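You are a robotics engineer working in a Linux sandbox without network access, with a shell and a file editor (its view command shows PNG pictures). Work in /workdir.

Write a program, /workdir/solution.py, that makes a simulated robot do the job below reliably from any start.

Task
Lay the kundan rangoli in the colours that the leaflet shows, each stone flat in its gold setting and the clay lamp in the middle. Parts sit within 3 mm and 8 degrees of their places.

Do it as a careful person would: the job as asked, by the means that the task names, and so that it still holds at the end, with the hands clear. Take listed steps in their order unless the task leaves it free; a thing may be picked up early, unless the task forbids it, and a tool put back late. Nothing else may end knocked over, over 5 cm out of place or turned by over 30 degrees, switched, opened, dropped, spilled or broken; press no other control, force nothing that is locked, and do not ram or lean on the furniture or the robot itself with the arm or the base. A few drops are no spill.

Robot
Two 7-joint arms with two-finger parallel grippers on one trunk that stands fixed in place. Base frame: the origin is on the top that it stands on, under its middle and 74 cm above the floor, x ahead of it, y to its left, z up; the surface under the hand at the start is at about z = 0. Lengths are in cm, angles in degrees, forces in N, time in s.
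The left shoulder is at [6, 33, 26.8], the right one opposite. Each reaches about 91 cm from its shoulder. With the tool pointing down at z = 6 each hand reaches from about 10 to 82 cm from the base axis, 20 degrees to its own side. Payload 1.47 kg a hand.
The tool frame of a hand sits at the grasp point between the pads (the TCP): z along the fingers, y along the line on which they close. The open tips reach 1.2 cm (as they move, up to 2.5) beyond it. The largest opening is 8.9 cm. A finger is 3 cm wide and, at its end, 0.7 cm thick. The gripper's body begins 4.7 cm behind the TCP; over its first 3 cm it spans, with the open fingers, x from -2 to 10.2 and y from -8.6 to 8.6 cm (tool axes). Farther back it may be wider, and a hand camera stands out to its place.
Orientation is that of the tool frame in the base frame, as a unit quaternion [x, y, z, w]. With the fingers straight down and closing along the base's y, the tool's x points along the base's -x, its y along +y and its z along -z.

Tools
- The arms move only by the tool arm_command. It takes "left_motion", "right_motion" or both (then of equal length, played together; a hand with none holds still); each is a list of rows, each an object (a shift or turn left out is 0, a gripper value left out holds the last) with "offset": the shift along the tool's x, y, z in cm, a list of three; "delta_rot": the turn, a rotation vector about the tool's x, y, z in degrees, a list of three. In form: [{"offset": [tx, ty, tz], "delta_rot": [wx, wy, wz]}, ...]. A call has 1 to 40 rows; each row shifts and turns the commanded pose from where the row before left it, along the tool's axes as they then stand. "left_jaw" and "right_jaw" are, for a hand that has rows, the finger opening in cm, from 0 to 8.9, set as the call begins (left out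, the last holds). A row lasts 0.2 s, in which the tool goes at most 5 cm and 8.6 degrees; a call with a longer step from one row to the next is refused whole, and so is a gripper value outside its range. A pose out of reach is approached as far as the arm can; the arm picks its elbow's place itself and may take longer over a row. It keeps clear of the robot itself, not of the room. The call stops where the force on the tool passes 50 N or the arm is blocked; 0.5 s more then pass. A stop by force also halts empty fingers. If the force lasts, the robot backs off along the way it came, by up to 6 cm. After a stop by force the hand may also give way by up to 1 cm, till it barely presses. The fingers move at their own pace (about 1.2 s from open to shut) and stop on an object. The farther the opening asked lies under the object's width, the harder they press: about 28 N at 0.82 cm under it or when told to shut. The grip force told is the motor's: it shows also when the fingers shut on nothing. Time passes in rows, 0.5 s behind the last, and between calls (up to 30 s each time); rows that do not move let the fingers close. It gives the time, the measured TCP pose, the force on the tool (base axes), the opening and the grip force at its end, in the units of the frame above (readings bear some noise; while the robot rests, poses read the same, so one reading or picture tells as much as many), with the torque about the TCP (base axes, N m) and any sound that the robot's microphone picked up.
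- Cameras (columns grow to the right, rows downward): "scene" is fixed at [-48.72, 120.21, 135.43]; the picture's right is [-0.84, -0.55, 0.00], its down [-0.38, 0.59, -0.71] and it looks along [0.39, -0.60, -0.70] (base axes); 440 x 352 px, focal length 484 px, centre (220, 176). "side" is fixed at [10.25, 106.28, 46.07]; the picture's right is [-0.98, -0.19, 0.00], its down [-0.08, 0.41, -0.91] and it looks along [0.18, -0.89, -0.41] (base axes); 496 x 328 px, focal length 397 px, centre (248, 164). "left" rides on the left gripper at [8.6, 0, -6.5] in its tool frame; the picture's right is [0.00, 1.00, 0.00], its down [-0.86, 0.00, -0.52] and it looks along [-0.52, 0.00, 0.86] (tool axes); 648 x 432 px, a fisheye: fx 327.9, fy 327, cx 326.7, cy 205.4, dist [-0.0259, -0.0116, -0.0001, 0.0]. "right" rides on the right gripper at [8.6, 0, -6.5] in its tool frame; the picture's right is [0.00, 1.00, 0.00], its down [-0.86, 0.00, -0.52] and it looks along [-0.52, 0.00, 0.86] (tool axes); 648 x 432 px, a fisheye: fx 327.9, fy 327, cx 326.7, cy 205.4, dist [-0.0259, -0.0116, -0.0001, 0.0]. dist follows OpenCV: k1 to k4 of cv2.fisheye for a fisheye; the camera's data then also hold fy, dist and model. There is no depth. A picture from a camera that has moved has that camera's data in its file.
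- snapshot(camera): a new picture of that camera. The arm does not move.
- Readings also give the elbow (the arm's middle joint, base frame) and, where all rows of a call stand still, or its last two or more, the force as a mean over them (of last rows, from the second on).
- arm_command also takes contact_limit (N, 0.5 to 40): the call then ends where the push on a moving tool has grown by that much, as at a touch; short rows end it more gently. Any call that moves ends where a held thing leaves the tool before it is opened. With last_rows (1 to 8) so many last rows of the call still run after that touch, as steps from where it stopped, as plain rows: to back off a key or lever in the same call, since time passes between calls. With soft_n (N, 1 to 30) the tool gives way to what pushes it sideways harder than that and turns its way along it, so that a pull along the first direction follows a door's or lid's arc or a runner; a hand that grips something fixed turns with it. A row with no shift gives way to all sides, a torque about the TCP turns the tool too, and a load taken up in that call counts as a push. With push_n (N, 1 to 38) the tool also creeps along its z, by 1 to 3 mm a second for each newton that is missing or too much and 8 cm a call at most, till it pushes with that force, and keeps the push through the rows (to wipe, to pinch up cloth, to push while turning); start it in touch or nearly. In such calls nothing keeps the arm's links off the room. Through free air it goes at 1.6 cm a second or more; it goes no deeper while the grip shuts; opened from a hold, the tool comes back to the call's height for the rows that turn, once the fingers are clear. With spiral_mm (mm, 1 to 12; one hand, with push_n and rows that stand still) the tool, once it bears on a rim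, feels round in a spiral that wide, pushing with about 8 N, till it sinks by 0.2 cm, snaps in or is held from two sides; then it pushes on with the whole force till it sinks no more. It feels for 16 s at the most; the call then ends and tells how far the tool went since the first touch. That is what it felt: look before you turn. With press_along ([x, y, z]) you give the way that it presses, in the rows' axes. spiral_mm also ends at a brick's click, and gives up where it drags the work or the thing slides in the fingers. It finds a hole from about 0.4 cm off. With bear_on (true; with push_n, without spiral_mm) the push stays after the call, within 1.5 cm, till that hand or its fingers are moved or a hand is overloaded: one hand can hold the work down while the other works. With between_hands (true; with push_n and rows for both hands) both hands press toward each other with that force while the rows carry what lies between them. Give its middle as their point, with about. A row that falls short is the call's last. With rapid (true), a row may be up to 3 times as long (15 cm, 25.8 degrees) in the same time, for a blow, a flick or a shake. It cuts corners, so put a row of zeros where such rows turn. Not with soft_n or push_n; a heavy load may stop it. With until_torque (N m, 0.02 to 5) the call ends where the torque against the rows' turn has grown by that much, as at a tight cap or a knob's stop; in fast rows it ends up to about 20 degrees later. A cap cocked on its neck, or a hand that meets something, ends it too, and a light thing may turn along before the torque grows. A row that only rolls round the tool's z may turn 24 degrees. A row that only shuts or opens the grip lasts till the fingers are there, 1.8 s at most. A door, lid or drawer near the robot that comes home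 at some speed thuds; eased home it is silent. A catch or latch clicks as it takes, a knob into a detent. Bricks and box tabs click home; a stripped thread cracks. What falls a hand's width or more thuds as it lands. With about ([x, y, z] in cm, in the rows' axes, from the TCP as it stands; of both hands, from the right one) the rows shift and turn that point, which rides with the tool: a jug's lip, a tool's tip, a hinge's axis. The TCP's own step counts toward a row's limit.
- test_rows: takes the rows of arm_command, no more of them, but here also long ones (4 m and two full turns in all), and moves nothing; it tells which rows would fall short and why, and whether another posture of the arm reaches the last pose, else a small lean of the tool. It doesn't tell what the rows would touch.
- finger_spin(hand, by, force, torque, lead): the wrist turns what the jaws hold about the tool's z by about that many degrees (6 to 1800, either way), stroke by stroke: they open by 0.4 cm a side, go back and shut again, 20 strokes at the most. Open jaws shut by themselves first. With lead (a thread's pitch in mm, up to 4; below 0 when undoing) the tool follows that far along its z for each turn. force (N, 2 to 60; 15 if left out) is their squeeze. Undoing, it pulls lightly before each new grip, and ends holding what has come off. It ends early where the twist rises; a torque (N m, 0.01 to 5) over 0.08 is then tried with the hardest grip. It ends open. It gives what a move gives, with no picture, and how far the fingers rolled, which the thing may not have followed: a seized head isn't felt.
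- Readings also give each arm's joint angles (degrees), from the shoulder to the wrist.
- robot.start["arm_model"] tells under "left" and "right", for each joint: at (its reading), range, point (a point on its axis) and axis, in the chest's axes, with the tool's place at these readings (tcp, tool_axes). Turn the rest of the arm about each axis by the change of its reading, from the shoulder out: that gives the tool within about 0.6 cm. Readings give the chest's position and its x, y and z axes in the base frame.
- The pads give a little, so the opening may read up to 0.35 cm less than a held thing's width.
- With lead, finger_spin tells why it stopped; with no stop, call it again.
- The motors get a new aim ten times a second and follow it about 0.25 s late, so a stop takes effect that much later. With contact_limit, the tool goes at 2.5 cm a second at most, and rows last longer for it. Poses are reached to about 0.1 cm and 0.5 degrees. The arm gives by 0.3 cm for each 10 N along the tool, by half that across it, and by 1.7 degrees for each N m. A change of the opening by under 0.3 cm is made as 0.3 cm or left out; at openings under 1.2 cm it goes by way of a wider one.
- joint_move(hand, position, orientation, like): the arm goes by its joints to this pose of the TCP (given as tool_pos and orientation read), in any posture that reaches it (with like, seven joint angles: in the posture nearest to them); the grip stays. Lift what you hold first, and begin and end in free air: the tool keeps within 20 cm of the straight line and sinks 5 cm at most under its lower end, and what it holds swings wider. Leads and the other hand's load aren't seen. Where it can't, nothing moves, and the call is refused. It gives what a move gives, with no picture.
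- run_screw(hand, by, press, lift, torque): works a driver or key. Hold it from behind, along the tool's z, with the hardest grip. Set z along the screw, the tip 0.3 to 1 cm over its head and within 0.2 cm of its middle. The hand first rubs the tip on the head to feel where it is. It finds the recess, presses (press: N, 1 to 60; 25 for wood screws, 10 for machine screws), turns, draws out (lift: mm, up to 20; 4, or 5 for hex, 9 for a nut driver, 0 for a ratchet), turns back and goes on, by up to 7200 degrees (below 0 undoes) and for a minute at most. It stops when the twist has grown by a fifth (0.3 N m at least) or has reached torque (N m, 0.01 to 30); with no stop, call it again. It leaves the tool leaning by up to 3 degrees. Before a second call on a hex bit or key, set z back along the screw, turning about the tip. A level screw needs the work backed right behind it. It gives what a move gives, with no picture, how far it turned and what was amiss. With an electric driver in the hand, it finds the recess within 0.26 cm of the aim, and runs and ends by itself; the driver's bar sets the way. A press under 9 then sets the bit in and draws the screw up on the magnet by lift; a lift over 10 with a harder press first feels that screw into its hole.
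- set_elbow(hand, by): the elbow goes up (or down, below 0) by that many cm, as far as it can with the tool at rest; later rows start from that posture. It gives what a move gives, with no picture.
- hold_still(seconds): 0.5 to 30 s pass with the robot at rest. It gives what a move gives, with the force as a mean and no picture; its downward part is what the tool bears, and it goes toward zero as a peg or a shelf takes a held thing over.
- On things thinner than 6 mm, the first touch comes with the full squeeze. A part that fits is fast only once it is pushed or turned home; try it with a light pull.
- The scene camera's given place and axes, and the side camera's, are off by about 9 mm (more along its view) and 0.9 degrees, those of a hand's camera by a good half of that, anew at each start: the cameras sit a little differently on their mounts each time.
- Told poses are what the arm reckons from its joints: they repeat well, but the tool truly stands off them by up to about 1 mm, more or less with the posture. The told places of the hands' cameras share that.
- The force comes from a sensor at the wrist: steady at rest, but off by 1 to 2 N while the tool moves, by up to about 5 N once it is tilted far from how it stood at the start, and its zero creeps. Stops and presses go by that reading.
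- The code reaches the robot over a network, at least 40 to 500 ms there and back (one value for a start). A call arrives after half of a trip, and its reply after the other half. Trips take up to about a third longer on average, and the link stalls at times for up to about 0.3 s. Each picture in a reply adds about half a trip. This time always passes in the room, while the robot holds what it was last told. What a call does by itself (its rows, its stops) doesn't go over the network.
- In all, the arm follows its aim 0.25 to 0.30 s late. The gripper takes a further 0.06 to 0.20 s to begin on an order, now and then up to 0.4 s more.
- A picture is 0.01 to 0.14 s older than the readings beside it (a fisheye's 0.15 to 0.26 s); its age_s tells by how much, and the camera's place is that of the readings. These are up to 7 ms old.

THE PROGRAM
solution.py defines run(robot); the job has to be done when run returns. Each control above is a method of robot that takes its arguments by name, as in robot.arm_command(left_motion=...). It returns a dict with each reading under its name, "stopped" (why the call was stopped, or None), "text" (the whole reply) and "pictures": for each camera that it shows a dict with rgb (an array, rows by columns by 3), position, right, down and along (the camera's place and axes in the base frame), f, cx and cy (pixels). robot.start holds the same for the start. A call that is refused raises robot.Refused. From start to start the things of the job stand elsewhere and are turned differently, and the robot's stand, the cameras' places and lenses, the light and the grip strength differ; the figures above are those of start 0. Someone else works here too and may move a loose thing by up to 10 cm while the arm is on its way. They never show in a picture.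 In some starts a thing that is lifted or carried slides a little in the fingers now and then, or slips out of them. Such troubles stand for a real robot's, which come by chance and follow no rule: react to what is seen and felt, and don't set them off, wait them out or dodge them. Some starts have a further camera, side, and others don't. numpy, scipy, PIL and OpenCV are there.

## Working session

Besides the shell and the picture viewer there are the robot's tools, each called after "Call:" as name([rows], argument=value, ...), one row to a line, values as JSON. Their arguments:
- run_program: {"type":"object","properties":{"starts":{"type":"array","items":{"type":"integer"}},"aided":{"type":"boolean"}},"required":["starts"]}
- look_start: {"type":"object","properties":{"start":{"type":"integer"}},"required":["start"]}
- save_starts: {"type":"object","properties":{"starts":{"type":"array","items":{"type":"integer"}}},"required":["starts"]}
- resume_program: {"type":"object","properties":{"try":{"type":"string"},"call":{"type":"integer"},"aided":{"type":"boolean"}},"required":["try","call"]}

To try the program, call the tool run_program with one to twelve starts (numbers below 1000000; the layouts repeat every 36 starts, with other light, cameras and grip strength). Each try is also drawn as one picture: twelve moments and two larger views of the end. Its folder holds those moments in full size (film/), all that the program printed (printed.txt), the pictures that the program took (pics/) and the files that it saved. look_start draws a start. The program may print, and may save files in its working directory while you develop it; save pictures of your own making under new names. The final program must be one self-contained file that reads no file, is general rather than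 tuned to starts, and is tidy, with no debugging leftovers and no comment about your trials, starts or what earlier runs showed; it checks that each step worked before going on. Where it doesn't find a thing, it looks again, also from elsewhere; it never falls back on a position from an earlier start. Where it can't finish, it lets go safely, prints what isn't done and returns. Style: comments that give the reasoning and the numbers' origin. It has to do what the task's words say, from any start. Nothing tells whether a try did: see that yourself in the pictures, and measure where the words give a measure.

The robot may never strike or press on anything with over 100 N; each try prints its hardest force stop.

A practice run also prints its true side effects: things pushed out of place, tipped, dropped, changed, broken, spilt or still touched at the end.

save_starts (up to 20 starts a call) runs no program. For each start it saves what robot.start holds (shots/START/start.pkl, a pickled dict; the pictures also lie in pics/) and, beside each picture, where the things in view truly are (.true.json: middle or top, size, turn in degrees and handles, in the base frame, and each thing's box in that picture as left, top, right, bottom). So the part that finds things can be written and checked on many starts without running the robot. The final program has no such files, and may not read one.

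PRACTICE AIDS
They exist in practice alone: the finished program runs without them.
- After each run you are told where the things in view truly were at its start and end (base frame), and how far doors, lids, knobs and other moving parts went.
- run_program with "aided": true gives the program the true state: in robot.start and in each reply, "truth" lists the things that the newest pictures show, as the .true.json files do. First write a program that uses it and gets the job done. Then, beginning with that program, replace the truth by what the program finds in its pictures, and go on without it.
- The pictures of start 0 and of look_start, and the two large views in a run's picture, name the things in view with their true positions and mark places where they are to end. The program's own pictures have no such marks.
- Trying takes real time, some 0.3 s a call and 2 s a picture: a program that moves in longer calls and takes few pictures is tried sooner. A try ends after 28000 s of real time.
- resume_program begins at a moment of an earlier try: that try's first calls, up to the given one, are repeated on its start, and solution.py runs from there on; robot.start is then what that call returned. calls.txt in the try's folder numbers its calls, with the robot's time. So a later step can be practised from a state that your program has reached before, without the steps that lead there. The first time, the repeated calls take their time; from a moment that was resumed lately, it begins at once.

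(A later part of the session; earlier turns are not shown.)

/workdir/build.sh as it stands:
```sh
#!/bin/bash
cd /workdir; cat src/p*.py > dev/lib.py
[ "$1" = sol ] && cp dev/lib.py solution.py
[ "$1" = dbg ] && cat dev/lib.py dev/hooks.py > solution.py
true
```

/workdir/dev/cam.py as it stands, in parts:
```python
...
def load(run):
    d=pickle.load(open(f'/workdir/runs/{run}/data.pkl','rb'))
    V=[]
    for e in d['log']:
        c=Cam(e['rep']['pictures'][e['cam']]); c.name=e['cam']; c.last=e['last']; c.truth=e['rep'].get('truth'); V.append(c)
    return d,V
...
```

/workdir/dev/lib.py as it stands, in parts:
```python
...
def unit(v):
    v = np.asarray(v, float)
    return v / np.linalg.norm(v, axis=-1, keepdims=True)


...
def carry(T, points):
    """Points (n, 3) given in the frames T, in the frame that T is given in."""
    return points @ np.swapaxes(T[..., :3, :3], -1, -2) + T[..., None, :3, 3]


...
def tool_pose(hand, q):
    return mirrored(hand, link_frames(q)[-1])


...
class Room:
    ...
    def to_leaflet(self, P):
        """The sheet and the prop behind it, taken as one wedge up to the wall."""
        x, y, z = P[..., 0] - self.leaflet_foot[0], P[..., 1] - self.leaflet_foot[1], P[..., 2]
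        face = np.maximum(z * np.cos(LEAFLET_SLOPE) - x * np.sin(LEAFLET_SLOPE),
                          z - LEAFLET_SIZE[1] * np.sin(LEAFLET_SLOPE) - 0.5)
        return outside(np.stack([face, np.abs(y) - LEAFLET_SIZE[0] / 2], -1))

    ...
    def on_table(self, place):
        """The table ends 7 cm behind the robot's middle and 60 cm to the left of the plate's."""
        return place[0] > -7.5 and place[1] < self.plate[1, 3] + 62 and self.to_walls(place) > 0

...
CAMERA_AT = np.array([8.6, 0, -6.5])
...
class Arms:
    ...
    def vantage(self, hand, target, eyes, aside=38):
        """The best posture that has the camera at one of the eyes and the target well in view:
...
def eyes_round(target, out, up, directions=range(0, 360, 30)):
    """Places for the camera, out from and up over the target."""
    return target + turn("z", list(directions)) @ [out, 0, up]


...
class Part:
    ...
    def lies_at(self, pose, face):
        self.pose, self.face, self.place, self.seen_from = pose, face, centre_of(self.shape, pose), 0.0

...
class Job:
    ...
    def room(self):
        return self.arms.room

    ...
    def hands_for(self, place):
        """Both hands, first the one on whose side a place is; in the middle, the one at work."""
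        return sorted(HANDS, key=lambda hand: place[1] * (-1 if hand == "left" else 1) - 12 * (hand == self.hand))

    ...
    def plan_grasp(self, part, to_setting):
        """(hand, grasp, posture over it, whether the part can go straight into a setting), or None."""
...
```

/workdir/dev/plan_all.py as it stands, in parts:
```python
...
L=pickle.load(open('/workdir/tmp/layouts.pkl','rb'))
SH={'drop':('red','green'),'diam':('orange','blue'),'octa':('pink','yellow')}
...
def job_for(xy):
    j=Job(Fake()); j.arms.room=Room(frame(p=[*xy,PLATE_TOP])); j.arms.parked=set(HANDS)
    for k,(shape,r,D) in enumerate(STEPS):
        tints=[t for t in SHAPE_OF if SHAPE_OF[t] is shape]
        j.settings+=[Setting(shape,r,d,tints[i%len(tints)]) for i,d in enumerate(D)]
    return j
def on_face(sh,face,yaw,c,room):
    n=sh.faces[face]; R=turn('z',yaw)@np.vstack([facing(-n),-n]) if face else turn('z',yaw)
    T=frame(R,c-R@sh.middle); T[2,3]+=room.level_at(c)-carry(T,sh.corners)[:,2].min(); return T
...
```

```bash
cd /workdir && sed -n 283,315p src/p8_job.py; cat src/p2_room.py
```

```text
    def take(self, part, views, hand, grasp, posture):
        arms = self.arms
        on_part = inverse(part.pose) @ grasp.tool
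        views = views if hand == self.hand else []
        self.hand = hand
        arms.travel(hand, posture)
        views.append(arms.look(hand))
        self.note(views[-1])
        if part not in self.parts or part.pose is None:
            raise Setback(f"the {part} is no longer where it was")
        self.refit(part, views)
        goal = part.pose @ on_part
        if hand_room(goal[None], [grasp.opening], self.room, self.others(part))[1] < 0:
            raise Setback("something has come to lie in the fingers' way")
        part.failed.append(goal)
        if arms.space(hand, grasp.opening).of_arm(follow(hand, arms.joints(hand), goal)[0]) < -1.0:
            raise Setback("the arm's posture leaves no room to go down")
        _, near, _ = arms.space(hand, grasp.opening).way_down(goal)
        stopped = arms.command(hand, rows_between(views[-1].tool, near, 0.45) + [STILL] + rows_between(near, goal, 0.4),
                               grasp.opening, contact_limit=6)
        views.append(arms.look(hand))
        if stopped or np.linalg.norm(views[-1].tool[:3, 3] - goal[:3, 3]) > 0.3:
            part.pose = None
            raise Setback(f"the fingers did not get down to the {part}")
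        part.failed.clear()
        self.refit(part, views)
        self.parts = self.others(part)
        self.hold(part, grasp.grip, squared_up(grasp.grip, inverse(views[-1].tool) @ part.pose))
        # 0.9 cm under the part's width gives the full squeeze, and shows if it is lost.
        arms.rise(hand, grasp.grip.width - 0.9)
        self.check_hold()



# ---------------------------------------------------------------------------------------------
# Shapes of the robot and the room, as balls and distance functions. The robot keeps clear only
# of itself, and the wall on the right is within reach of the elbow.
# ---------------------------------------------------------------------------------------------
def balls(capsules, spacing=0.8):
    """Rows (x, y, z, radius) along capsules (end, end, radius), spaced by a share of the radius."""
    rows = []
    for a, b, r in capsules:
        n = int(np.ceil(np.linalg.norm(np.subtract(b, a)) / (spacing * r))) + 1
        rows += [(*p, r) for p in np.linspace(a, b, n)]
    return np.array(rows)


# Outlines of the links as the cameras show them, in the frame of the arm straight up.
LINK_BALLS = [balls(c) for c in (
    [((0, 0, -24), (0, 0, -12), 4.7), ((-7, -1.5, -24), (-7, 1.5, -24), 2.0), ((0, 0, -25), (0, 0, -25), 6.3),
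     ((0, 0, -20), (0, 0, -20), 5.8), ((0, 0, -16), (0, 0, -16), 5.2)],
    [((0, 0, -8.5), (0, 0, 0), 4.7), ((0, 3.5, 0), (0, 6, 0), 4.8)],
    [((0, 8.5, 0), (0, 8.5, 12), 4.8), ((0, 5, 12), (0, 0, 12), 4.8), ((0, 0, 15), (0, 0, 18), 4.5)],
    [((1.5, 0, 21), (5.25, 0, 29.3), 4.5), ((5.25, -3, 29.3), (5.25, -6, 29.3), 4.4)],
    [((5.25, -8, 29.3), (-2.5, -8, 39), 4.3), ((-2.5, -4, 39), (-2.5, 0, 39.5), 4.4),
     ((-2.5, 0, 43), (-2.5, 0, 46), 4.1)],
    [((-2.5, 0, 49), (-2.5, 0, 51), 4.0), ((-2.5, -3, 54), (-2.5, -6.5, 63.55), 3.7)],
    [((-2.5, -3.5, 63.55), (-2.5, 2, 63.55), 4.0), ((-6, 0, 63.55), (-6, 0, 63.55), 4.0),
     ((-10.1, 0, 62), (-10.1, 0, 71), 4.1)],
)]
LINK_OF_BALL = np.concatenate([[k] * len(b) for k, b in enumerate(LINK_BALLS)])
LINK_RADII = np.concatenate([b[:, 3] for b in LINK_BALLS])
# The camera mast between the arms: foot, bracket, pole.
MAST_BALLS = balls([((0, 0, 0), (0, 0, 5), 4.5), ((6, 0, 10), (-8, 0, 10), 3.0),
                    ((0, 0, 12), (-17, 0, 80), 2.5), ((-12, 0, 92), (0, 0, 100), 7.0)])
# What the robot's own check adds to the gripper, opposite the camera.
BACK_OF_HAND = balls([((-4.2, 0, -7), (-4.2, 0, -14), 3.0)])
WIDEST = 8.9
FINGER_WIDTH = 3.0


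def tip_reach(opening):
    """How far the finger tips stand beyond the TCP: they swing on 5.5 cm links."""
    return 2.5 - 5.5 + np.sqrt(5.5 ** 2 - (opening / 2 - 0.9) ** 2)


@cache
def body_balls(opening):
    """The gripper behind its fingers, in the tool frame: wrist, housing, camera and knuckles."""
    parts = [((0, 0, -10), (0, 0, -15), 4.2), ((0, -4, -16), (0, 4, -16), 1.8),
             ((-4.2, 0, -9), (-4.2, 0, -12), 1.8), ((0, -3.5, -7), (0, 3.5, -7), 2.3),
             ((9.3, 0, -7.8), (9.3, 0, -7.8), 2.3), ((8, 0, -9), (3.7, 0, -12), 1.1)]
    for s in (1, -1):
        knuckle = (0, s * (4.8 + opening / 3), -3.45 - 0.35 * opening)
        parts += [((0, s * (opening / 2 + 1.3), tip_reach(opening) - 5.2), knuckle, 1.3),
                  (knuckle, (0, s * 4.5, -9), 1.3)]
    return balls(parts, 1.0)


def finger_points(opening):
    """Points on the last 3 cm of both fingers, which thicken from 0.7 cm at their ends."""
    across = np.linspace(-FINGER_WIDTH / 2, FINGER_WIDTH / 2, 7)
    return np.array([(x, s * (opening / 2 + out), tip_reach(opening) - up) for x in across for s in (1, -1)
                     for out, up in ((0, 0), (0.7, 0), (0, 1), (0.85, 1), (1.0, 2), (1.15, 3))])


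def hand_balls(opening):
    y, z = opening / 2, tip_reach(opening)
    fingers = [((x, s * (y + 0.4), z - 0.6), (x, s * (y + 0.7), z - 4), 0.9) for x in (-0.9, 0.9) for s in (1, -1)]
    return np.vstack([body_balls(opening), balls(fingers, 1.3)])


def arm_points(hand, q):
    """Centres of the link balls, and the tool's pose, in the base frame."""
    frames = link_frames(q)
    points = np.concatenate([carry(T, b[:, :3]) for T, b in zip(frames, LINK_BALLS)], -2)
    return points * ([1, -1, 1] if hand == "left" else 1), mirrored(hand, frames[-1])


def gaps(points, radii, others, other_radii):
    """Smallest gap from each ball (..., n) to the other balls (..., m)."""
    square = ((points ** 2).sum(-1)[..., None] + (others ** 2).sum(-1)[..., None, :]
              - 2 * points @ np.swapaxes(others, -1, -2))
    return (np.sqrt(np.maximum(square, 0)) - other_radii).min(-1) - radii


def outside(excess):
    """Distance to a box or wedge, from the distances to its faces (last axis)."""
    return np.linalg.norm(np.maximum(excess, 0), axis=-1) + np.minimum(excess.max(-1), 0)


def to_cylinder(P, centre, radius, top):
    return outside(np.stack([np.linalg.norm(P[..., :2] - centre, axis=-1) - radius, P[..., 2] - top], -1))


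def to_columns(P):
    return to_cylinder(np.abs(P), np.abs(SHOULDER[:2]), 4.7, SHOULDER[2])


def to_feet(tools, opening):
    """How far the finger tips are from a bulge round each column's foot, which the robot keeps
    them out of (mapped with test_rows to 0.4 cm)."""
    P = carry(tools, np.array([[0, s * (opening / 2 + 0.35), tip_reach(opening) - 1.0] for s in (1, -1)]))
    x, y, z = P[..., 0] - np.clip(P[..., 0], 3.5, 7.65), np.abs(P[..., 1]) - 33.0, P[..., 2] - 5.6
    return np.sqrt(x * x + y * y + z * z).min(-1) - 8.6


# Measured by touch and with the calibrated hand cameras.
LEAFLET_SLOPE = np.radians(60.0)
LEAFLET_SIZE = (42.0, 29.7)  # A3
MAT_TOP = 0.9
PLATE_TOP, PLATE_RADIUS = 1.86, 14.5
RIM_HEIGHT = 0.3  # of the gold settings


class Room:
    """The plate and what stands round it, all square to the robot's base. The offsets from the
    plate only tell where to look: each is measured before the work begins."""

    def __init__(self, plate):
        self.plate = plate
        x, y = plate[:2, 3]
        self.right_wall, self.front_wall = y - 69.0, x + 38.5
        self.leaflet_foot = np.array([x + 18.4, y])  # the middle of the sheet's lower edge
        self.mat = [x - 15.5, x + 16.5, y - 41.0, y + 41.0]  # x from, x to, y from, y to

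    def to_walls(self, P):
        return np.minimum(P[..., 1] - self.right_wall, self.front_wall - P[..., 0])

    def to_leaflet(self, P):
        """The sheet and the prop behind it, taken as one wedge up to the wall."""
        x, y, z = P[..., 0] - self.leaflet_foot[0], P[..., 1] - self.leaflet_foot[1], P[..., 2]
        face = np.maximum(z * np.cos(LEAFLET_SLOPE) - x * np.sin(LEAFLET_SLOPE),
                          z - LEAFLET_SIZE[1] * np.sin(LEAFLET_SLOPE) - 0.5)
        return outside(np.stack([face, np.abs(y) - LEAFLET_SIZE[0] / 2], -1))

    def to_mat(self, P):
        x0, x1, y0, y1 = self.mat
        return outside(np.stack([np.abs(P[..., 0] - (x0 + x1) / 2) - (x1 - x0) / 2,
                                 np.abs(P[..., 1] - (y0 + y1) / 2) - (y1 - y0) / 2,
                                 P[..., 2] - MAT_TOP], -1))

    def to_ground(self, P, rims=RIM_HEIGHT):
        """Distance to whatever a part can lie on: table, mat, plate and the arms' flanges."""
        return np.minimum.reduce([
            P[..., 2], self.to_mat(P), to_cylinder(P, self.plate[:2, 3], PLATE_RADIUS, PLATE_TOP + rims),
            to_cylinder(np.abs(P), np.abs(SHOULDER[:2]), 6.3, 1.2)])

    def level_at(self, place):
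        """Height of the ground under a point."""
        if np.linalg.norm(place[:2] - self.plate[:2, 3]) < PLATE_RADIUS:
            return PLATE_TOP
        return MAT_TOP if self.to_mat(place * [1, 1, 0]) < 0 else 0.0

    def on_table(self, place):
        """The table ends 7 cm behind the robot's middle and 60 cm to the left of the plate's."""
        return place[0] > -7.5 and place[1] < self.plate[1, 3] + 62 and self.to_walls(place) > 0

    def in_sight(self, eyes, target, margin=2.0):
        """Whether neither the leaflet nor the mast nor an arm's column hides the target."""
        P = np.linspace(eyes, np.broadcast_to(target, eyes.shape), 40, axis=-2)
        clear = np.minimum.reduce([self.to_leaflet(P), gaps(P, 0, MAST_BALLS[:, :3], MAST_BALLS[:, 3]), to_columns(P)])
        return clear.min(-1) > np.clip(clear[..., -1] - 0.3, 0, margin)


OVER_PARTS = 6.5  # 1.8 cm over the highest thing, the lamp's wick on the plate


class Space:
    """Clearance of one arm while the other stands still. Each figure has its safety margin taken
    off, so that anything over 0 is free. load: a ball round what the hand holds, or None."""

    def __init__(self, room, hand, other_q, opening, load=None):
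        self.room, self.hand, self.opening = room, hand, opening
        self.gripper = hand_balls(opening) if load is None else np.vstack([hand_balls(opening), load])
        self.hull = np.vstack([body_balls(opening), BACK_OF_HAND])
        points, tool = arm_points(other_than(hand), other_q)
        wide = hand_balls(WIDEST)
        self.others = np.vstack([points, carry(tool, wide[:, :3])])
        self.other_radii = np.concatenate([LINK_RADII, wide[:, 3]])

    def headroom(self, tools):
        """How far the whole hand is over whatever lies on the table."""
        return (carry(tools, self.gripper[:, :3])[..., 2] - self.gripper[:, 3]).min(-1) - OVER_PARTS

    def way_down(self, tools):
        """Chains (..., 3, 4, 4) that come down on the tool poses from over all parts: first along
        the fingers, which keeps clear of tall things, and then as steeply as they fit. The steep
        bit is higher than a stone, except under the bulge of a column's foot."""
        across, ahead = tools[..., :3, 1], tools[..., :3, 2]
        up = UP - across * across[..., 2:]
        lack = np.maximum(0.8 - self.headroom(tools), 0)[..., None]
        steep = np.where(to_feet(tools, self.opening) < 1.6, 0.4, 2.8)[..., None]
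        near = shifted(tools, up * np.minimum(lack, steep) / np.maximum(up[..., 2:], 0.4))
        far = shifted(near, ahead * np.maximum(lack - steep, 0) / np.minimum(ahead[..., 2:], -0.4))
        return np.stack([far, near, tools], -3)

    def of_hand(self, tools):
        P, r = carry(tools, self.gripper[:, :3]), self.gripper[:, 3]
        room = np.minimum.reduce([
            self.room.to_walls(P) - r - 2.0, self.room.to_leaflet(P) - r - 0.7,
            gaps(P, r, MAST_BALLS[:, :3], MAST_BALLS[:, 3]) - 0.7, to_columns(P) - r - 1.8,
            gaps(P, r, self.others, self.other_radii) - 1.5]).min(-1)
        return np.minimum(room, to_feet(tools, self.opening) - 0.3)

    def of_arm(self, q):
        points, tools = arm_points(self.hand, q)

        def links(first, last):
            pick = (LINK_OF_BALL >= first) & (LINK_OF_BALL <= last)
            return points[..., pick, :], LINK_RADII[pick]
        P, r = links(1, 6)
        hand = carry(tools, self.hull[:, :3]), self.hull[:, 3]
        distances = [self.room.to_walls(P) - r - 3.0, self.room.to_leaflet(P) - r - 2.0,
                     P[..., 2] - r - OVER_PARTS, gaps(P, r, MAST_BALLS[:, :3], MAST_BALLS[:, 3]) - 2.0,
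                     gaps(P, r, self.others, self.other_radii) - 3.0,
                     # Much nearer to itself than this, the arm refuses to go (by test_rows).
                     gaps(*links(5, 6), *links(0, 2)) - 3.2, gaps(*links(4, 4), *links(0, 1)) - 0.5,
                     gaps(*hand, *links(0, 1)) - 2.8, gaps(*hand, *links(2, 4)) - 1.2]
        return np.minimum(np.concatenate(distances, -1).min(-1), self.of_hand(tools))

    def passable(self, a, b, floor):
        q = np.linspace(a, b, int((np.abs(b - a) * JOINT_LEVERS).sum() / 170) + 3)  # steps of 3 cm
        return self.headroom(tool_pose(self.hand, q)).min() >= 0 and self.of_arm(q).min() >= floor

    def route(self, start, goal, rng):
        """Postures to go through, straight, or over a raised middle, or by two trees grown together."""
        # An end that is itself inside a margin may be left or reached at that clearance.
        floor = min(0.0, self.of_arm(np.array([start, goal])).min() - 0.2)
        if self.passable(start, goal, floor):
            return [goal]
        for lift in (2, 5, 10, 18):
            middle = (start + goal) / 2
            ends = tool_pose(self.hand, np.array([start, goal]))
            over = tool_pose(self.hand, middle)
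            over[2, 3] = ends[:, 2, 3].mean() + lift
            middle = follow(self.hand, middle, over)[0]
            if joint_slack(middle) > 5 and self.passable(start, middle, floor) and self.passable(middle, goal, floor):
                return [middle, goal]
        trees = [[[start]], [[goal]]]
        for attempt in range(600):
            grown, other = trees[attempt % 2], trees[1 - attempt % 2]
            spread = 8 + attempt / 5
            aim = start + rng.random() * (goal - start) + rng.normal(0, spread, 7)
            branch = min(grown, key=lambda path: effort(path[-1], aim))
            step = branch[-1] + (aim - branch[-1]) * min(1, 60 / effort(branch[-1], aim))
            step = np.clip(step, Q_MIN + 8, Q_MAX - 8)
            if not self.passable(branch[-1], step, floor):
                continue
            grown.append(branch + [step])
            meeting = min(other, key=lambda path: effort(path[-1], step))
            if self.passable(step, meeting[-1], floor):
                path = grown[-1] + meeting[::-1]
                return self.shortened(path if attempt % 2 == 0 else path[::-1], floor)
        return None

    def shortened(self, path, floor):
        kept, i = [], 0
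        while i < len(path) - 1:
            i = next(j for j in range(len(path) - 1, i, -1)
                     if j == i + 1 or self.passable(path[i], path[j], floor))
            kept.append(path[i])
        return kept


# How far (cm) each joint is from the farthest thing that it swings, roughly.
JOINT_LEVERS = np.array([60.0, 60, 50, 50, 28, 28, 10])


def effort(a, b):
    return np.sqrt((((b - a) * JOINT_LEVERS / 60) ** 2).sum(-1))


def awkwardness(q):
    """Cost of a posture: best with the elbow up and bent, the wrist straight and no joint near its end."""
    return (25 * (1 - np.cos(np.radians(q[..., 1]))) + np.abs(q[..., 2]) / 8 + np.abs(q[..., 4]) / 8
            + np.maximum(55 - q[..., 3], 0) / 2 + 2 * np.maximum(15 - joint_slack(q), 0))
```

```bash
cd /workdir && cat src/p4_parts.py; cat dev/plan_all.py; cat dev/hooks.py
```

```text
# ---------------------------------------------------------------------------------------------
# The parts, and their poses from their outlines. A part's frame has its origin in the middle of
# its underside, x along its length and z up.
# ---------------------------------------------------------------------------------------------
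# A way to grip a shape: the line of closing, the width there, a grid over the patch that both
# pads meet, and whether that lies on parallel walls.
Grip = namedtuple("Grip", "across width patch square")


class Shape:
    def __init__(self, name, outline, tiers, period, grips, sides):
        """tiers: (height, scale of the outline); period: the turn that maps it onto itself;
        grips: (direction, x of the patch's middle, half its length); sides: directions of the
        walls that it can lie on, within one period."""
        self.name, self.period = name, period
        self.corners = np.array([(s * x, s * y, z) for z, s in tiers for x, y in outline])
        self.middle = np.array([0, 0, tiers[-1][0] / 2])
        self.radius = np.linalg.norm(self.corners[:, :2], axis=1).max()
        self.turns = turn("z", np.arange(0, 360, period))
        self.faces = np.vstack([-UP, UP, turn("z", sides)[:, :, 0]])  # underside, crown, walls
        self.grips = []
        for direction, x, half in grips:
            across, along, _ = turn("z", direction).T
            patch = [[x, 0, z] + a * along for a in np.linspace(-half, half, 5)
                     for z in np.linspace(tiers[1][0], tiers[2][0], 9)]
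            self.grips.append(Grip(across, np.ptp(self.corners @ across), np.array(patch), half > 0))
        hull = ConvexHull(self.corners)
        self.planes = np.unique(hull.equations.round(3), axis=0)
        # Points all over it, to tell how near it comes to an edge such as the mat's.
        shares = np.array([(i, j, 3 - i - j) for i in range(4) for j in range(4 - i)]) / 3
        skin = (shares @ self.corners[hull.simplices]).reshape(-1, 3)
        self.skin = skin[np.unique((skin / 0.3).round(), axis=0, return_index=True)[1]]


def regular(n, radius):
    return radius * turn("z", np.arange(n) * 360 / n)[:, :2, 0]


# Sizes as measured with the calibrated hand cameras: upright walls under a crown of two steps.
STONE = ((0, 0.88), (0.14, 1), (1.5, 1), (1.8, 0.78), (2.0, 0.48))
DROP_SIDE = [(1.53, 1.06), (0.06, 1.65), (-1.35, 1.65), (-2.45, 0.95)]
DROP = Shape("drop", [(2.75, 0), *DROP_SIDE, (-2.75, 0), *[(x, -y) for x, y in DROP_SIDE[::-1]]],
             STONE, 360, [(90, -0.64, 0.7), (0, 0, 0)], [90, -90, 68, -68])
DIAMOND = Shape("diamond", [(2.3, 0), (0, 1.5), (-2.3, 0), (0, -1.5)],
                STONE, 180, [(56.9, 0, 0.8), (123.1, 0, 0.8)], [56.9, 123.1])
OCTAGON = Shape("octagon", regular(8, 1.35), STONE, 45, [(22.5 + 45 * k, 0, 0.5) for k in range(4)], [22.5])
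LAMP = Shape("lamp", regular(36, 1.0), ((0, 2.08), (1.6, 2.57), (2.3, 2.6)),
             10, [(20 * k, 0, 0.5) for k in range(9)], [0])
SHAPE_OF = {"clay": LAMP, "red": DROP, "green": DROP, "orange": DIAMOND, "blue": DIAMOND,
            "pink": OCTAGON, "yellow": OCTAGON}


def centre_of(shape, pose):
    return pose[..., :3, :3] @ shape.middle + pose[..., :3, 3]


def moved(shape, pose, x):
    """The pose after a shift and a turn about the part's middle, both along the base's axes."""
    about = frame(p=centre_of(shape, pose))
    return about @ twist(x) @ inverse(about) @ pose


def facing(direction):
    """Two unit vectors square to a direction, as rows."""
    a = unit(np.cross(direction, np.eye(3)[np.argmin(np.abs(direction))]))
    return np.array([a, np.cross(unit(direction), a)])


def blob_planes(view, tint, near):
    """Normals of 32 planes through the camera that touch the coloured patch nearest to a point."""
    half, n = SHAPE_OF[tint].radius + 3, 161
    axes, steps = facing(near - view.eye), np.linspace(-half, half, n)
    P = near + steps[None, :, None] * axes[0] + steps[:, None, None] * axes[1]
    pixels = view.project(P)
    colours = cv2.GaussianBlur(view.sample(pixels), (0, 0), 1)
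    mask = cv2.morphologyEx(patches(colours, tint).astype(np.uint8), cv2.MORPH_OPEN, np.ones((3, 3)))
    count, labels = cv2.connectedComponents(mask)
    nearness = np.exp(-((P - near) ** 2).sum(-1) / 6) * (2 * half / n) ** 2
    areas = np.bincount(labels.ravel(), nearness.ravel())[1:]
    if count < 2 or areas.max() < 0.5:
        return None
    patch = labels == 1 + areas.argmax()
    if not view.holds(pixels[patch]).all():
        return None
    outward = regular(32, 1.0) @ axes
    touching = P[patch][(P[patch] @ outward.T).argmax(0)]
    return unit(np.cross(np.cross(touching - view.eye, outward), touching - view.eye))


@cache
def attitudes(shape):
    """All the ways that a part can lie, about 12 degrees apart."""
    found = []
    for tilt in range(0, 181, 12):
        for toward in np.linspace(0, 360, 1 + int(30 * np.sin(np.radians(tilt))), endpoint=False):
            lean = turn("z", toward) @ turn("y", tilt) @ turn("z", -toward)
            found.append(lean @ turn("z", np.arange(0, shape.period, 11.25)))
    return np.concatenate(found)


def rough_poses(shape, seen, R, count):
    """Unlike poses, out of the attitudes R, that fit the touching planes seen from two or more
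    eyes; the best first. With the attitude given, each plane is linear in the part's place."""
    normals = np.vstack([planes for _, planes in seen])
    offsets = np.concatenate([planes @ eye for eye, planes in seen])
    wanted = offsets - ((normals @ R).astype(np.float32) @ shape.corners.T.astype(np.float32)).max(-1)
    places = wanted @ np.linalg.pinv(normals).T
    misfit = np.abs(places @ normals.T - wanted).mean(1)
    poses = []
    for i in np.argsort(misfit)[:400]:
        if len(poses) < count and all(angle_of(R[i].T @ pose[:3, :3] @ shape.turns).min() > 30 for pose in poses):
            poses.append(frame(R[i], places[i]))
    return poses


def outline_of(view, shape, pose, floor):
    """Points on the part's outline (in its frame), their pixels and the outward normals there.
    Points lower than floor are left out."""
    rays = carry(pose, shape.corners) - view.eye
    sight = unit(rays.mean(0))
    flat = rays @ facing(sight).T / (rays @ sight)[:, None]
    ring = cv2.convexHull(flat.astype(np.float32), returnPoints=False).ravel()
    points, along = [], []
    for i, j in zip(ring, np.roll(ring, -1)):
        a, b = shape.corners[i], shape.corners[j]
        if shape is LAMP and abs(a[2] - b[2]) > 1:
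            continue  # the lamp's waist lies inside its hull
        n = int(np.linalg.norm(flat[i] - flat[j]) * view.focal[0] / 3 + 0.5)  # one per 3 px
        points += [a + (b - a) * (k + 0.5) / n for k in range(n)]
        along += [unit(b - a)] * n
    points, along = np.reshape(points, (-1, 3)), np.reshape(along, (-1, 3))
    pixels = view.project(carry(pose, points))
    normals = unit(view.project(carry(pose, points + 0.01 * along)) - pixels)[:, ::-1] * [1, -1]
    normals *= np.sign(((pixels - view.project(centre_of(shape, pose))) * normals).sum(1))[:, None]
    inside = view.holds(pixels, 8) & (carry(pose, points)[:, 2] > floor)
    return points[inside], pixels[inside], normals[inside]


def edge_offsets(view, tint, pixels, normals, reach):
    """How far out (px) along each normal the part ends, and from 0 to 1 how clearly."""
    t = np.arange(-reach - 4, reach + 4.1, 0.5)
    sideways = normals[:, None, ::-1] * [1, -1]
    line = pixels[:, None] + t[:, None] * normals[:, None]
    colours = sum(view.sample(line + k * sideways) for k in (-1, 0, 1)) / 3
    rows, middle = np.arange(len(pixels)), np.arange(8, len(t) - 8)
    nearness = 1 - 0.3 * (t[middle] / reach) ** 2

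    def both_sides(values, n):
        total = np.cumsum(values, 1)
        return (total[:, middle - 1] - total[:, middle - 1 - n]) / n, (total[:, middle + n] - total[:, middle]) / n
    within, beyond = both_sides(likeness(colours, tint), 6)
    best = ((within - beyond) * nearness).argmax(1)
    # Colours mix linearly across a blurred edge. Measured square to the ground's own colour, the
    # mix is blind to shadows, and its integral is the edge's place to a fraction of a pixel.
    window = colours[rows[:, None], middle[best][:, None] + np.arange(-8, 9)]
    inner, ground = window[:, 2:5].mean(1), unit(window[:, 13:].mean(1) + 8)
    contrast = inner - (inner * ground).sum(1, keepdims=True) * ground
    share = (window[:, 4:13] * contrast[:, None]).sum(-1) / ((contrast ** 2).sum(1, keepdims=True) + 1e-6)
    offsets = t[middle[best]] - 2.25 + 0.5 * np.clip(share, 0, 1).sum(1)
    clear = np.clip(2.5 * (within - beyond)[rows, best] - 0.6, 0, 1) * np.clip(np.linalg.norm(contrast, axis=1) / 12, 0, 1)
    # The stones are glossy: seen at a slant, a wall mirrors the ground and has no tint left.
    # There any step in colour will do that has nothing of the tint beyond it.
    jump = np.linalg.norm(np.subtract(*both_sides(np.sqrt(colours + 10), 3)), axis=-1)
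    peak = jump >= cv2.dilate(jump, np.ones((1, 5)))
    peak[:, [0, -1]] = False
    plain = peak * np.clip(jump / 0.5 - 0.3, 0, 1) * np.clip(2 - 2.5 * beyond, 0, 1)
    best = (plain * nearness).argmax(1)
    untinted = 0.6 * plain[rows, best] > clear
    return np.where(untinted, t[middle[best]], offsets), np.where(untinted, 0.6 * plain[rows, best], clear)


def fit_outline(views, tint, pose, prior, reaches, floor):
    """Refines a pose on the part's edges in the views; prior(pose) adds residuals. Returns the
    pose and the share of the outline that has an edge within a pixel."""
    shape = SHAPE_OF[tint]
    # The arm stands up to 1 mm off its told pose, so each of several views may shift by itself.
    slack = [0.05 * view.focal[0] / np.linalg.norm(pose[:3, 3] - view.eye) * (len(views) > 1) for view in views]
    shifts = np.zeros((len(views), 2))
    for reach in reaches:
        edges, clear = [], []
        for k, view in enumerate(views):
            points, pixels, normals = outline_of(view, shape, pose, floor)
            if len(points):
                pixels = pixels + slack[k] * shifts[k]
                offsets, clearness = edge_offsets(view, tint, pixels, normals, reach)
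                edges.append((k, points, normals, (pixels * normals).sum(1) + offsets))
                clear.append(clearness)
        if not edges:
            return pose, 0.0
        clear = np.concatenate(clear)

        def misses(T, by):
            return np.concatenate([((views[k].project(carry(T, points)) + slack[k] * by[k]) * normals).sum(1) - found
                                   for k, points, normals, found in edges])

        def residuals(x):
            T = moved(shape, pose, x)
            steady = x[:6] / [2, 2, 2, 20, 20, 20]  # holds what the views leave open
            return misses(T, x[6:].reshape(-1, 2)) * clear, np.concatenate([steady, x[6:], prior(T)])
        x = solve(residuals, np.concatenate([np.zeros(6), shifts.ravel()]), 3, soft=reach / 4)
        pose, shifts = moved(shape, pose, x), x[6:].reshape(-1, 2)
    return pose, float(np.mean((clear > 0.2) * np.exp(-misses(pose, shifts) ** 2)))


# On the plate, the rims hide a part's foot, and its lowest walls mirror their gold.
PLATE_FLOOR = PLATE_TOP + RIM_HEIGHT + 0.25


def fit_lying(views, tint, pose, face, room, props, reaches):
    """fit_outline for a part that touches the ground, the rims or one of the props (other parts).
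    With a face, it lies level on that one."""
    shape = SHAPE_OF[tint]

    def prior(T):
        P = carry(T, shape.skin if face is None else shape.corners)
        over = min([room.to_ground(P).min(), *(prop.distance(P).min() for prop in props)])
        gap = max(over, 0) + min(room.to_ground(P, rims=0).min(), 0)
        return [gap / 0.08, *([] if face is None else T[:2, :3] @ shape.faces[face] / 0.005)]
    floor = PLATE_FLOOR if room.level_at(centre_of(shape, pose)) == PLATE_TOP else -np.inf
    pose, score = fit_outline(views, tint, pose, prior, reaches, floor)
    # From above, the crown hardly shows in the outline, but a stone on its crown stands 4 mm
    # higher than an upright one. So a fit is scored by its gap to the ground, too.
    return pose, score * np.exp(-(prior(pose)[0] / 3) ** 2)


def agreement(view, tint, pose):
    """The share of a part's outline that has its tint (or a highlight) just inside, less the share
    that has it just outside."""
    _, pixels, normals = outline_of(view, SHAPE_OF[tint], pose, -np.inf)
    if len(pixels) < 10:
        return 0.0
    cm = normals * view.focal[0] / np.linalg.norm(pose[:3, 3] - view.eye)
    colours = view.sample(np.array([pixels - 0.45 * cm, pixels + 0.25 * cm]))
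    within, beyond = patches(colours, tint)
    return np.mean(within | (colours[0].min(-1) > 170)) - np.mean(beyond)


def lying_pose(views, tint, near, room, props):
    """Pose of a part that lies near a point, the face it lies level on (or None), and a score."""
    shape = SHAPE_OF[tint]
    seen = [(view.eye, blob_planes(view, tint, near)) for view in views]
    seen = [(eye, planes) for eye, planes in seen if planes is not None]
    if len(seen) < 2:
        return None, None, 0.0
    tries = [(pose, None) for pose in rough_poses(shape, seen, attitudes(shape), 4)]
    for face, normal in enumerate(shape.faces):
        level = np.vstack([facing(-normal), -normal])
        tries += [(pose, face) for pose in rough_poses(shape, seen, turn("z", np.arange(0, 360, 5)) @ level, 1)]
    found = []
    for pose, face in tries:
        pose, score = fit_lying(views, tint, pose, face, room, props, (7, 4, 2.5))
        # It can lean only on something, and a lean too small to tell is taken for none.
        around = centre_of(shape, pose) + np.pad(regular(12, shape.radius), ((0, 0), (0, 1)))
        even = not props and {room.level_at(p) for p in around} in ({0}, {MAT_TOP})
        doubtful = face is None and (even or tilt_of(pose) < 8)
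        # Glossy walls hide their foot, so fits stand 0.5 mm too high, which flatters the crown.
        found.append((score + 0.04 * (face == 0) - 0.25 * doubtful - 0.16 * (tilt_of(pose) > 150), pose, face, score))
    return max(found, key=lambda entry: entry[0])[1:]


def sightings(view, room):
    """(tint, place, range) of the parts that a view shows on the table."""
    pixels = np.stack(np.meshgrid(*[np.arange(n, dtype=float) for n in view.size]), -1)
    ranges = cv2.resize(np.linalg.norm(view.on_level(pixels[::4, ::4], 2.0) - view.eye, axis=-1), view.size)
    usable = view.holds(pixels, 2) & (ranges < min(56, 2.2 * (view.eye[2] - 2)))
    colours = cv2.GaussianBlur(view.colours, (0, 0), 0.8)
    found = []
    for tint, shape in SHAPE_OF.items():
        # Highlights are holes in a patch; rims, dots and the plate's red edge are too thin for a part.
        mask = (patches(colours, tint) & usable).astype(np.uint8)
        outlines = cv2.findContours(mask, cv2.RETR_CCOMP, cv2.CHAIN_APPROX_SIMPLE)[0]
        for outline in outlines:
            x, y = outline[0, 0]
            if cv2.contourArea(outline) * (ranges[y, x] / view.focal[0]) ** 2 < 1.5:
                cv2.drawContours(mask, [outline], -1, 1, -1)
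        depth = cv2.distanceTransform(np.pad(mask, 1), cv2.DIST_L2, 5)[1:-1, 1:-1] * ranges / view.focal[0]
        core = depth > (1.85 if shape is LAMP else 0.7)
        count, _, _, middles = cv2.connectedComponentsWithStats(core.astype(np.uint8))
        for pixel in middles[1:count]:
            place = view.on_level(pixel, room.level_at(view.on_level(pixel, 1.5)) + shape.middle[2])
            distance = np.linalg.norm(place - view.eye)
            whole = view.holds(pixel, shape.radius * view.focal[0] / distance)
            of_lamp = any(t == "clay" and np.linalg.norm(p - place) < 3.3 for t, p, _ in found)
            if whole and room.on_table(place) and room.in_sight(view.eye, place, 0.6) and not of_lamp:
                found.append((tint, place, distance))
    return found
from dv import *
import json,time
L=pickle.load(open('/workdir/tmp/layouts.pkl','rb'))
SH={'drop':('red','green'),'diam':('orange','blue'),'octa':('pink','yellow')}
class Fake:
    Refused=RuntimeError
    def __init__(s):
        s.start={}
        for h in HANDS:
            q=np.append(PARKED,0); T=tool_pose(h,q); s.start.update({h+'_joint angles':q,h+'_tool_pos':T[:3,3],h+'_orientation':Rotation.from_matrix(T[:3,:3]).as_quat(),h+'_grip_width':4.})
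def plate_of(s):
    st=pickle.load(open(f'/workdir/shots/{s}/start.pkl','rb'))
    for h in HANDS:
        P=find_plate(View(st['pictures'][h],Lens()))
        if P is not None: return P[:2,3]
def job_for(xy):
    j=Job(Fake()); j.arms.room=Room(frame(p=[*xy,PLATE_TOP])); j.arms.parked=set(HANDS)
    for k,(shape,r,D) in enumerate(STEPS):
        tints=[t for t in SHAPE_OF if SHAPE_OF[t] is shape]
        j.settings+=[Setting(shape,r,d,tints[i%len(tints)]) for i,d in enumerate(D)]
    return j
def on_face(sh,face,yaw,c,room):
    n=sh.faces[face]; R=turn('z',yaw)@np.vstack([facing(-n),-n]) if face else turn('z',yaw)
    T=frame(R,c-R@sh.middle); T[2,3]+=room.level_at(c)-carry(T,sh.corners)[:,2].min(); return T
if __name__=='__main__':
  for s in map(int,sys.argv[1:]):
    xy=pickle.load(open('/workdir/tmp/plates.pkl','rb'))[s]; j=job_for(xy); out=[]
    for i,t in enumerate(L[s]):
        tint=SH[t['name'][:4]][i%2]; p=Part(tint,np.array(t['centre'],float),0); face=0 if t['tilt']<60 else 1 if t['tilt']>150 else 2
        p.lies_at(on_face(p.shape,face,t['yaw'],p.place,j.room),face); p.tilt=t['tilt']; j.parts.append(p)
    t0=time.time()
    for p in list(j.parts):
        if 5<p.tilt<60: j.parts.remove(p); continue
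        views=0
        for h in j.hands_for(p.place):
            eyes=np.vstack([eyes_round(p.place,10.5,15.5),eyes_round(p.place,12,21)])
            for k in range(2):
                b=j.arms.vantage(h,p.place,eyes)
                if b is None: break
                e=carry(tool_pose(h,b[2]),CAMERA_AT[None])[0]; eyes=eyes[unit(eyes-p.place)@unit(e-p.place)<np.cos(np.radians(42))]; views+=1
            if views>=2: break
        r=j.plan_grasp(p,True)
        if views<2 or r is None or not r[3] or r[1].cost>45:
            out.append('%s%s t%d v%d %s'%(p.shape.name[:3],p.place[:2].round(),p.tilt,views,r and '%s %s c%.0f tilt%.0f'%(r[0][0],'S' if r[3] else 'aside',r[1].cost,180-tilt_of(r[1].tool))))
        j.parts.remove(p)
    print(s,xy,'%.0fs'%(time.time()-t0),'; '.join(out),flush=True)


# ================= development hooks (never in the final file) =================
import pickle as _pk, traceback as _tb, functools as _ft
np.set_printoptions(suppress=True, precision=2, linewidth=200)
_S = dict(n=0, clock=0.0, truth=None, t0=time.time(), job=None, log=[], sb=0)
_F = open('log.txt', 'w')
_LIMIT = 900
class _Abort(BaseException): pass
def _p(*a): print('[%4d %4.0f]' % (_S['n'], _S['clock']), *[str(x).replace('\n', ' ') for x in a], flush=True, file=_F)
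def _pp(sh, T): return '%s tilt %.1f yaw %.1f' % (centre_of(sh, T), tilt_of(T), np.degrees(np.arctan2(T[1, 0], T[0, 0])))
class _R:
    def __init__(s, r): s.r = r; s.start = r.start; s.Refused = r.Refused
    def __getattr__(s, k):
        f = getattr(s.r, k)
        def g(**kw):
            _S['n'] += 1
            if _S['n'] > _LIMIT: raise _Abort()
            q0 = _S['job'].arms.joints(kw['hand']) if k == 'joint_move' else None
            try: rep = f(**kw)
            except s.Refused as e:
                _p('    REFUSED', k, str(e)[:50], q0, np.array(kw.get('like', [])).round()); raise
            _S['clock'] = rep.get('clock', _S['clock'])
            if rep.get('truth'): _S['truth'] = rep['truth']
            txt = rep.get('text', '')
            if k in ('arm_command', 'joint_move'):
                h = kw.get('hand') or ('left' if 'left_motion' in kw else 'right')
                extra = [l[:90] for l in txt.splitlines() if any(w in l.lower() for w in ('leant', 'sound', 'thud', 'heard', 'short'))]
                dev = ''
                if k == 'joint_move':
                    q = np.array(rep[h + '_joint angles']); d = np.abs(q - kw['like']).max()
                    dev = 'OFF %.0f %s %s %s' % (d, q0.round(), np.round(kw['like']), q.round()) if d > 10 else ''
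                    _S['log'].append(('move', _S['n'], h, q0, np.array(kw['like']), q))
                if rep['stopped'] or extra or dev or kw.get('contact_limit') or (h + '_jaw') in kw:
                    _p('   ', k, h, 'at', np.array(rep[h + '_tool_pos']), 'w', rep[h + '_grip_width'], 'F', rep[h + '_wrist_force'], 'STOP:' + str(rep['stopped'])[8:70] if rep['stopped'] else '', extra or '', dev)
            return rep
        return g
def _truth(place):
    t = _S['truth']
    if not t: return ''
    t = t['things'] if isinstance(t, dict) else t
    if not t: return ''
    e = min(t, key=lambda e: np.linalg.norm(np.array(e.get('centre', [99] * 3)) - place))
    d = place - np.array(e.get('centre', [99] * 3))
    return 'TRUE d=%s yaw %s tilt %s' % (d, e.get('yaw'), e.get('tilt')) if np.linalg.norm(d) < 2 else ''
def _wrap(owner, name, before=None, after=None):
    f = getattr(owner, name) if owner else globals()[name]
    @_ft.wraps(f)
    def g(*a, **k):
        if before: before(*a, **k)
        c = time.process_time(); r = f(*a, **k)
        if after: after(r, time.process_time() - c, *a, **k)
        return r
    setattr(owner, name, g) if owner else globals().__setitem__(name, g)
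def _look(r, dt, s, hand):
    r.n = _S['n']; r.hand = hand; _S['view'] = r
    _S['log'].append(('view', r.n, hand, r.tool, s.lens[hand].fix.copy(), s.lens[hand].grey.copy(), s.opening(hand)))
    if _S.get('goal') is not None:
        d = _S['goal'][:3, :3].T @ (r.tool[:3, 3] - _S['goal'][:3, 3])
        _p('  touch', r.n, 'height %.2f' % (r.tool[2, 3] - _S['goal'][2, 3]), 'xy', d[:2], 'turn', Rotation.from_matrix(_S['goal'][:3, :3].T @ r.tool[:3, :3]).as_rotvec(degrees=True))
_wrap(Arms, 'look', after=_look)
_wrap(Job, 'lower', before=lambda s, v, g: _S.update(goal=g), after=lambda *a: _S.update(goal=None))
_wrap(Job, 'calibrate_hand', after=lambda r, dt, s, h: _p('calibrated', h, s.arms.lens[h].fix, s.arms.lens[h].grey, 'plate', s.room.plate[:3, 3], 'yaw %.2f' % np.degrees(np.arctan2(s.room.plate[1, 0], s.room.plate[0, 0]))))
_wrap(Job, 'prepare', after=lambda r, dt, s: (_S.update(ready=1), _p('room', np.array(s.room.mat), '%.1f %.1f' % (s.room.right_wall, s.room.front_wall), s.room.leaflet_foot, ''.join(x.tint[0] for x in s.settings)), _p('  parts', len(s.parts), ''.join(sorted(x.tint[0] for x in s.parts))), [_p('  part', x.tint, x.place, x.sightings, '%.0f' % x.seen_from) for x in s.parts]))
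_wrap(Job, 'handle', before=lambda s, p, t: _p('== handle', p, p.place, 'setbacks', p.setbacks, 'seen', p.sightings, t))
_wrap(None, 'lying_pose', after=lambda r, dt, vs, tint, near, room, props: (_S['log'].append(('lying', _S['n'], [v.n for v in vs], tint, near, r)), _p('  lying', tint, [v.n for v in vs], None if r[0] is None else _pp(SHAPE_OF[tint], r[0]), 'face', r[1], 'score %.2f' % r[2], 'props %d' % len(props), 'cpu %.1f' % dt, '' if r[0] is None else _truth(centre_of(SHAPE_OF[tint], r[0])))))
_wrap(Job, 'plan_grasp', after=lambda r, dt, s, p, t: _p('  grasp NONE') if r is None else _p('  grasp', r[0], 'straight' if r[3] else 'ASIDE', 'tool', r[1].tool[:3, 3], 'tilt %.0f' % (180 - tilt_of(r[1].tool)), 'open %.1f' % r[1].opening, 'cost %.0f' % r[1].cost, 'q', r[2].round(), 'cpu %.1f' % dt))
def _fit(r, dt, *a, **k): _S['fit'] = r
_wrap(None, 'fit_outline', after=_fit)
_wrap(Job, 'refit', after=lambda r, dt, s, p, vs: _p('  refit', vs[-1].n, _pp(p.shape, p.pose), 'score %.2f' % _S['fit'][1], _truth(p.place)))
def _held(r, dt, v, tint, held, spread):
    sh = SHAPE_OF[tint]
    _S['log'].append(('held', v.n, tint, held, r[0], r[1]))
    _p('  held', v.n, 'd', r[0][:3], 'pitch %.1f' % r[0][4], 'score %.2f' % r[1], _truth(centre_of(sh, v.tool @ held)))
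_wrap(None, 'slide_in_hand', after=_held)
def _seated(r, dt, s, part, v):
    T, sc = _S['fit']; seat = _S['plate'] @ inverse(s.room.plate) @ part.pose
    _S['log'].append(('seat', v.n, part.tint, seat, T, sc))
    _p('  seated' if r else '  DOUBT', v.n, part, part.setting.direction, 'off', T[:3, 3] - seat[:3, 3], 'turn %.1f' % angle_of(inverse(seat) @ T), 'score %.2f' % sc, _truth(part.place))
_wrap(Job, 'looks_seated', after=_seated)
_wrap(Job, 'check_seat', before=lambda s, p: _p('  check seat', p))
_wrap(Job, 'inspect', before=lambda s: _p('== inspect'))
_wrap(Job, 'find_plate_again', before=lambda s: _p('== find plate again'))
_wrap(Part, '__init__', after=lambda r, dt, s, *a: _S.get('ready') and _p('  new part', s, s.place, '%.0f' % s.seen_from))
_wrap(Job, 'gone', after=lambda r, dt, s, p, v: r and _p('  gone', p, p.place))
def _plate(r, dt, v, plate, *a, **k):
    if _S.get('pv') != v.n: _p('  plate', v.n, None if r is None else r[:3, 3] - plate[:3, 3])
    _S.update(plate=r, pv=v.n)
_wrap(None, 'plate_in_view', after=_plate)
_wrap(Job, 'put_aside', before=lambda s: _p('  put aside'))
_wrap(Job, 'set_down', before=lambda s, g: _p('  set down', _pp(s.held.shape, g @ s.gripped), 'tool', g[:3, 3], 'tilt %.0f' % (180 - tilt_of(g))))
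_wrap(Job, 'search', before=lambda s, t, a: _p('  search', t))
_wrap(Setback, '__init__', before=lambda s, *a: (_S.update(goal=None, sb=_S['sb'] + 1), _p('  !! SETBACK', *a, '(fit %.2f)' % _S.get('fit', (0, 0))[1])))
_wrap(Job, '__init__', after=lambda r, dt, s, robot: _S.update(job=s))
_run = run
def run(robot):
    import builtins
    globals()['print'] = lambda *a, **k: None if a[:1] == ('Setback:',) else builtins.print(*a, **k)
    try: _run(_R(robot))
    except BaseException: _tb.print_exc(file=__import__('sys').stdout, limit=-4); _tb.print_exc(file=_F)
    j = _S['job']
    _p('END', 'laid', len(j.laid()), 'loose', [(p.tint, p.place) for p in j.parts if not p.setting])
    print('laid', len(j.laid()), 'setbacks', _S['sb'], 'calls', _S['n'], 'real %.0f' % (time.time() - _S['t0']))
    _pk.dump(dict(log=_S['log'], plate=j.room.plate, room=vars(j.room)), open('log.pkl', 'wb'))
```

```bash
cd /workdir/dev && cat > mc_moved.py <<'EOF'
from plan_all import *
rng=np.random.default_rng(int(sys.argv[1])); N=int(sys.argv[2])
plates=pickle.load(open('/workdir/tmp/plates.pkl','rb'))
bad=[];n=0;t0=time.time()
while n<N:
    s=rng.choice(sorted(plates)); xy=plates[s]; j=job_for(xy)
    i=rng.integers(len(L[s])); t=L[s][i]
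    c=np.array(t['centre'],float); a=rng.random()*2*np.pi; c[:2]+=rng.uniform(5,10)*np.array([np.cos(a),np.sin(a)])
    tint=SH[t['name'][:4]][i%2]; p=Part(tint,c,0)
    if not j.room.on_table(c) or np.linalg.norm(np.abs(c[:2])-[6,33])<6.3+p.shape.radius or np.linalg.norm(c[:2])<8 or np.linalg.norm(c[:2]-xy)<14.5+p.shape.radius or j.room.to_leaflet(c)<p.shape.radius: continue
    p.lies_at(on_face(p.shape,0,rng.random()*360,c,j.room),0); j.parts.append(p); n+=1
    views=0
    for h in j.hands_for(p.place):
        eyes=np.vstack([eyes_round(p.place,10.5,15.5),eyes_round(p.place,12,21)])
        for k in range(2):
            b=j.arms.vantage(h,p.place,eyes)
            if b is None: break
            e=carry(tool_pose(h,b[2]),CAMERA_AT[None])[0]; eyes=eyes[unit(eyes-p.place)@unit(e-p.place)<np.cos(np.radians(42))]; views+=1
        if views>=2: break
    r=j.plan_grasp(p,True)
    if views<2 or r is None:
        print(s,xy.round(),p.shape.name,p.place[:2].round(1),'v',views,r and r[0],'rcol %.1f'%np.linalg.norm(np.abs(c[:2])-[6,33]),flush=True); bad.append((s,p.tint,p.pose))
print('n',n,'bad',len(bad),'%.0fs'%(time.time()-t0))
pickle.dump(bad,open(f'/workdir/tmp/bad{sys.argv[1]}.pkl','wb'))
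EOF
cd /workdir && ./build.sh && cd dev && (OMP_NUM_THREADS=1 python mc_moved.py 1 250 > ../tmp/mc1.txt 2>&1 & OMP_NUM_THREADS=1 python mc_moved.py 2 250 > ../tmp/mc2.txt 2>&1; wait); cat ../tmp/mc1.txt ../tmp/mc2.txt; python -c "
import pickle;p=pickle.load(open('/workdir/tmp/plates.pkl','rb'));print(len(p))"
```

```text
Traceback (most recent call last):
  File "/workdir/dev/mc_moved.py", line 22, in <module>
    print(s,xy.round(),p.shape.name,p.place[:2].round(1),'v',views,r and r[0],'rcol %.1f'%np.linalg.norm(np.abs(c[:2])-[6,33]),flush=True); bad.append((s,p.tint,p.pose))
            ^^^^^^^^
AttributeError: 'tuple' object has no attribute 'round'. Did you mean: 'count'?
Traceback (most recent call last):
  File "/workdir/dev/mc_moved.py", line 22, in <module>
    print(s,xy.round(),p.shape.name,p.place[:2].round(1),'v',views,r and r[0],'rcol %.1f'%np.linalg.norm(np.abs(c[:2])-[6,33]),flush=True); bad.append((s,p.tint,p.pose))
            ^^^^^^^^
AttributeError: 'tuple' object has no attribute 'round'. Did you mean: 'count'?
36
```

```bash
cd /workdir/dev && sed -i 's/xy=plates\[s\]/xy=np.array(plates[s])/' mc_moved.py && (OMP_NUM_THREADS=1 timeout 550 python mc_moved.py 1 400 > ../tmp/mc1.txt 2>&1 & OMP_NUM_THREADS=1 timeout 550 python mc_moved.py 2 400 > ../tmp/mc2.txt 2>&1; wait); cat ../tmp/mc1.txt ../tmp/mc2.txt
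```

```text
2 [34. -3.] diamond [14.4 35.8] v 2 None rcol 8.8
3 [34. -3.] drop [17.3 35.2] v 2 None rcol 11.5
28 [30.  2.] octagon [12.9 37.7] v 2 None rcol 8.3
18 [34.  7.] octagon [11.7 27.3] v 2 None rcol 8.0
n 400 bad 4 152s
8 [34. -3.] octagon [ 6.6 24.7] v 2 None rcol 8.3
9 [34.  7.] octagon [  7.9 -25.3] v 2 None rcol 7.9
15 [34.  7.] octagon [ 9.  25.1] v 2 None rcol 8.5
30 [34.  7.] diamond [ 13.4 -38. ] v 2 None rcol 8.9
n 400 bad 4 150s
```

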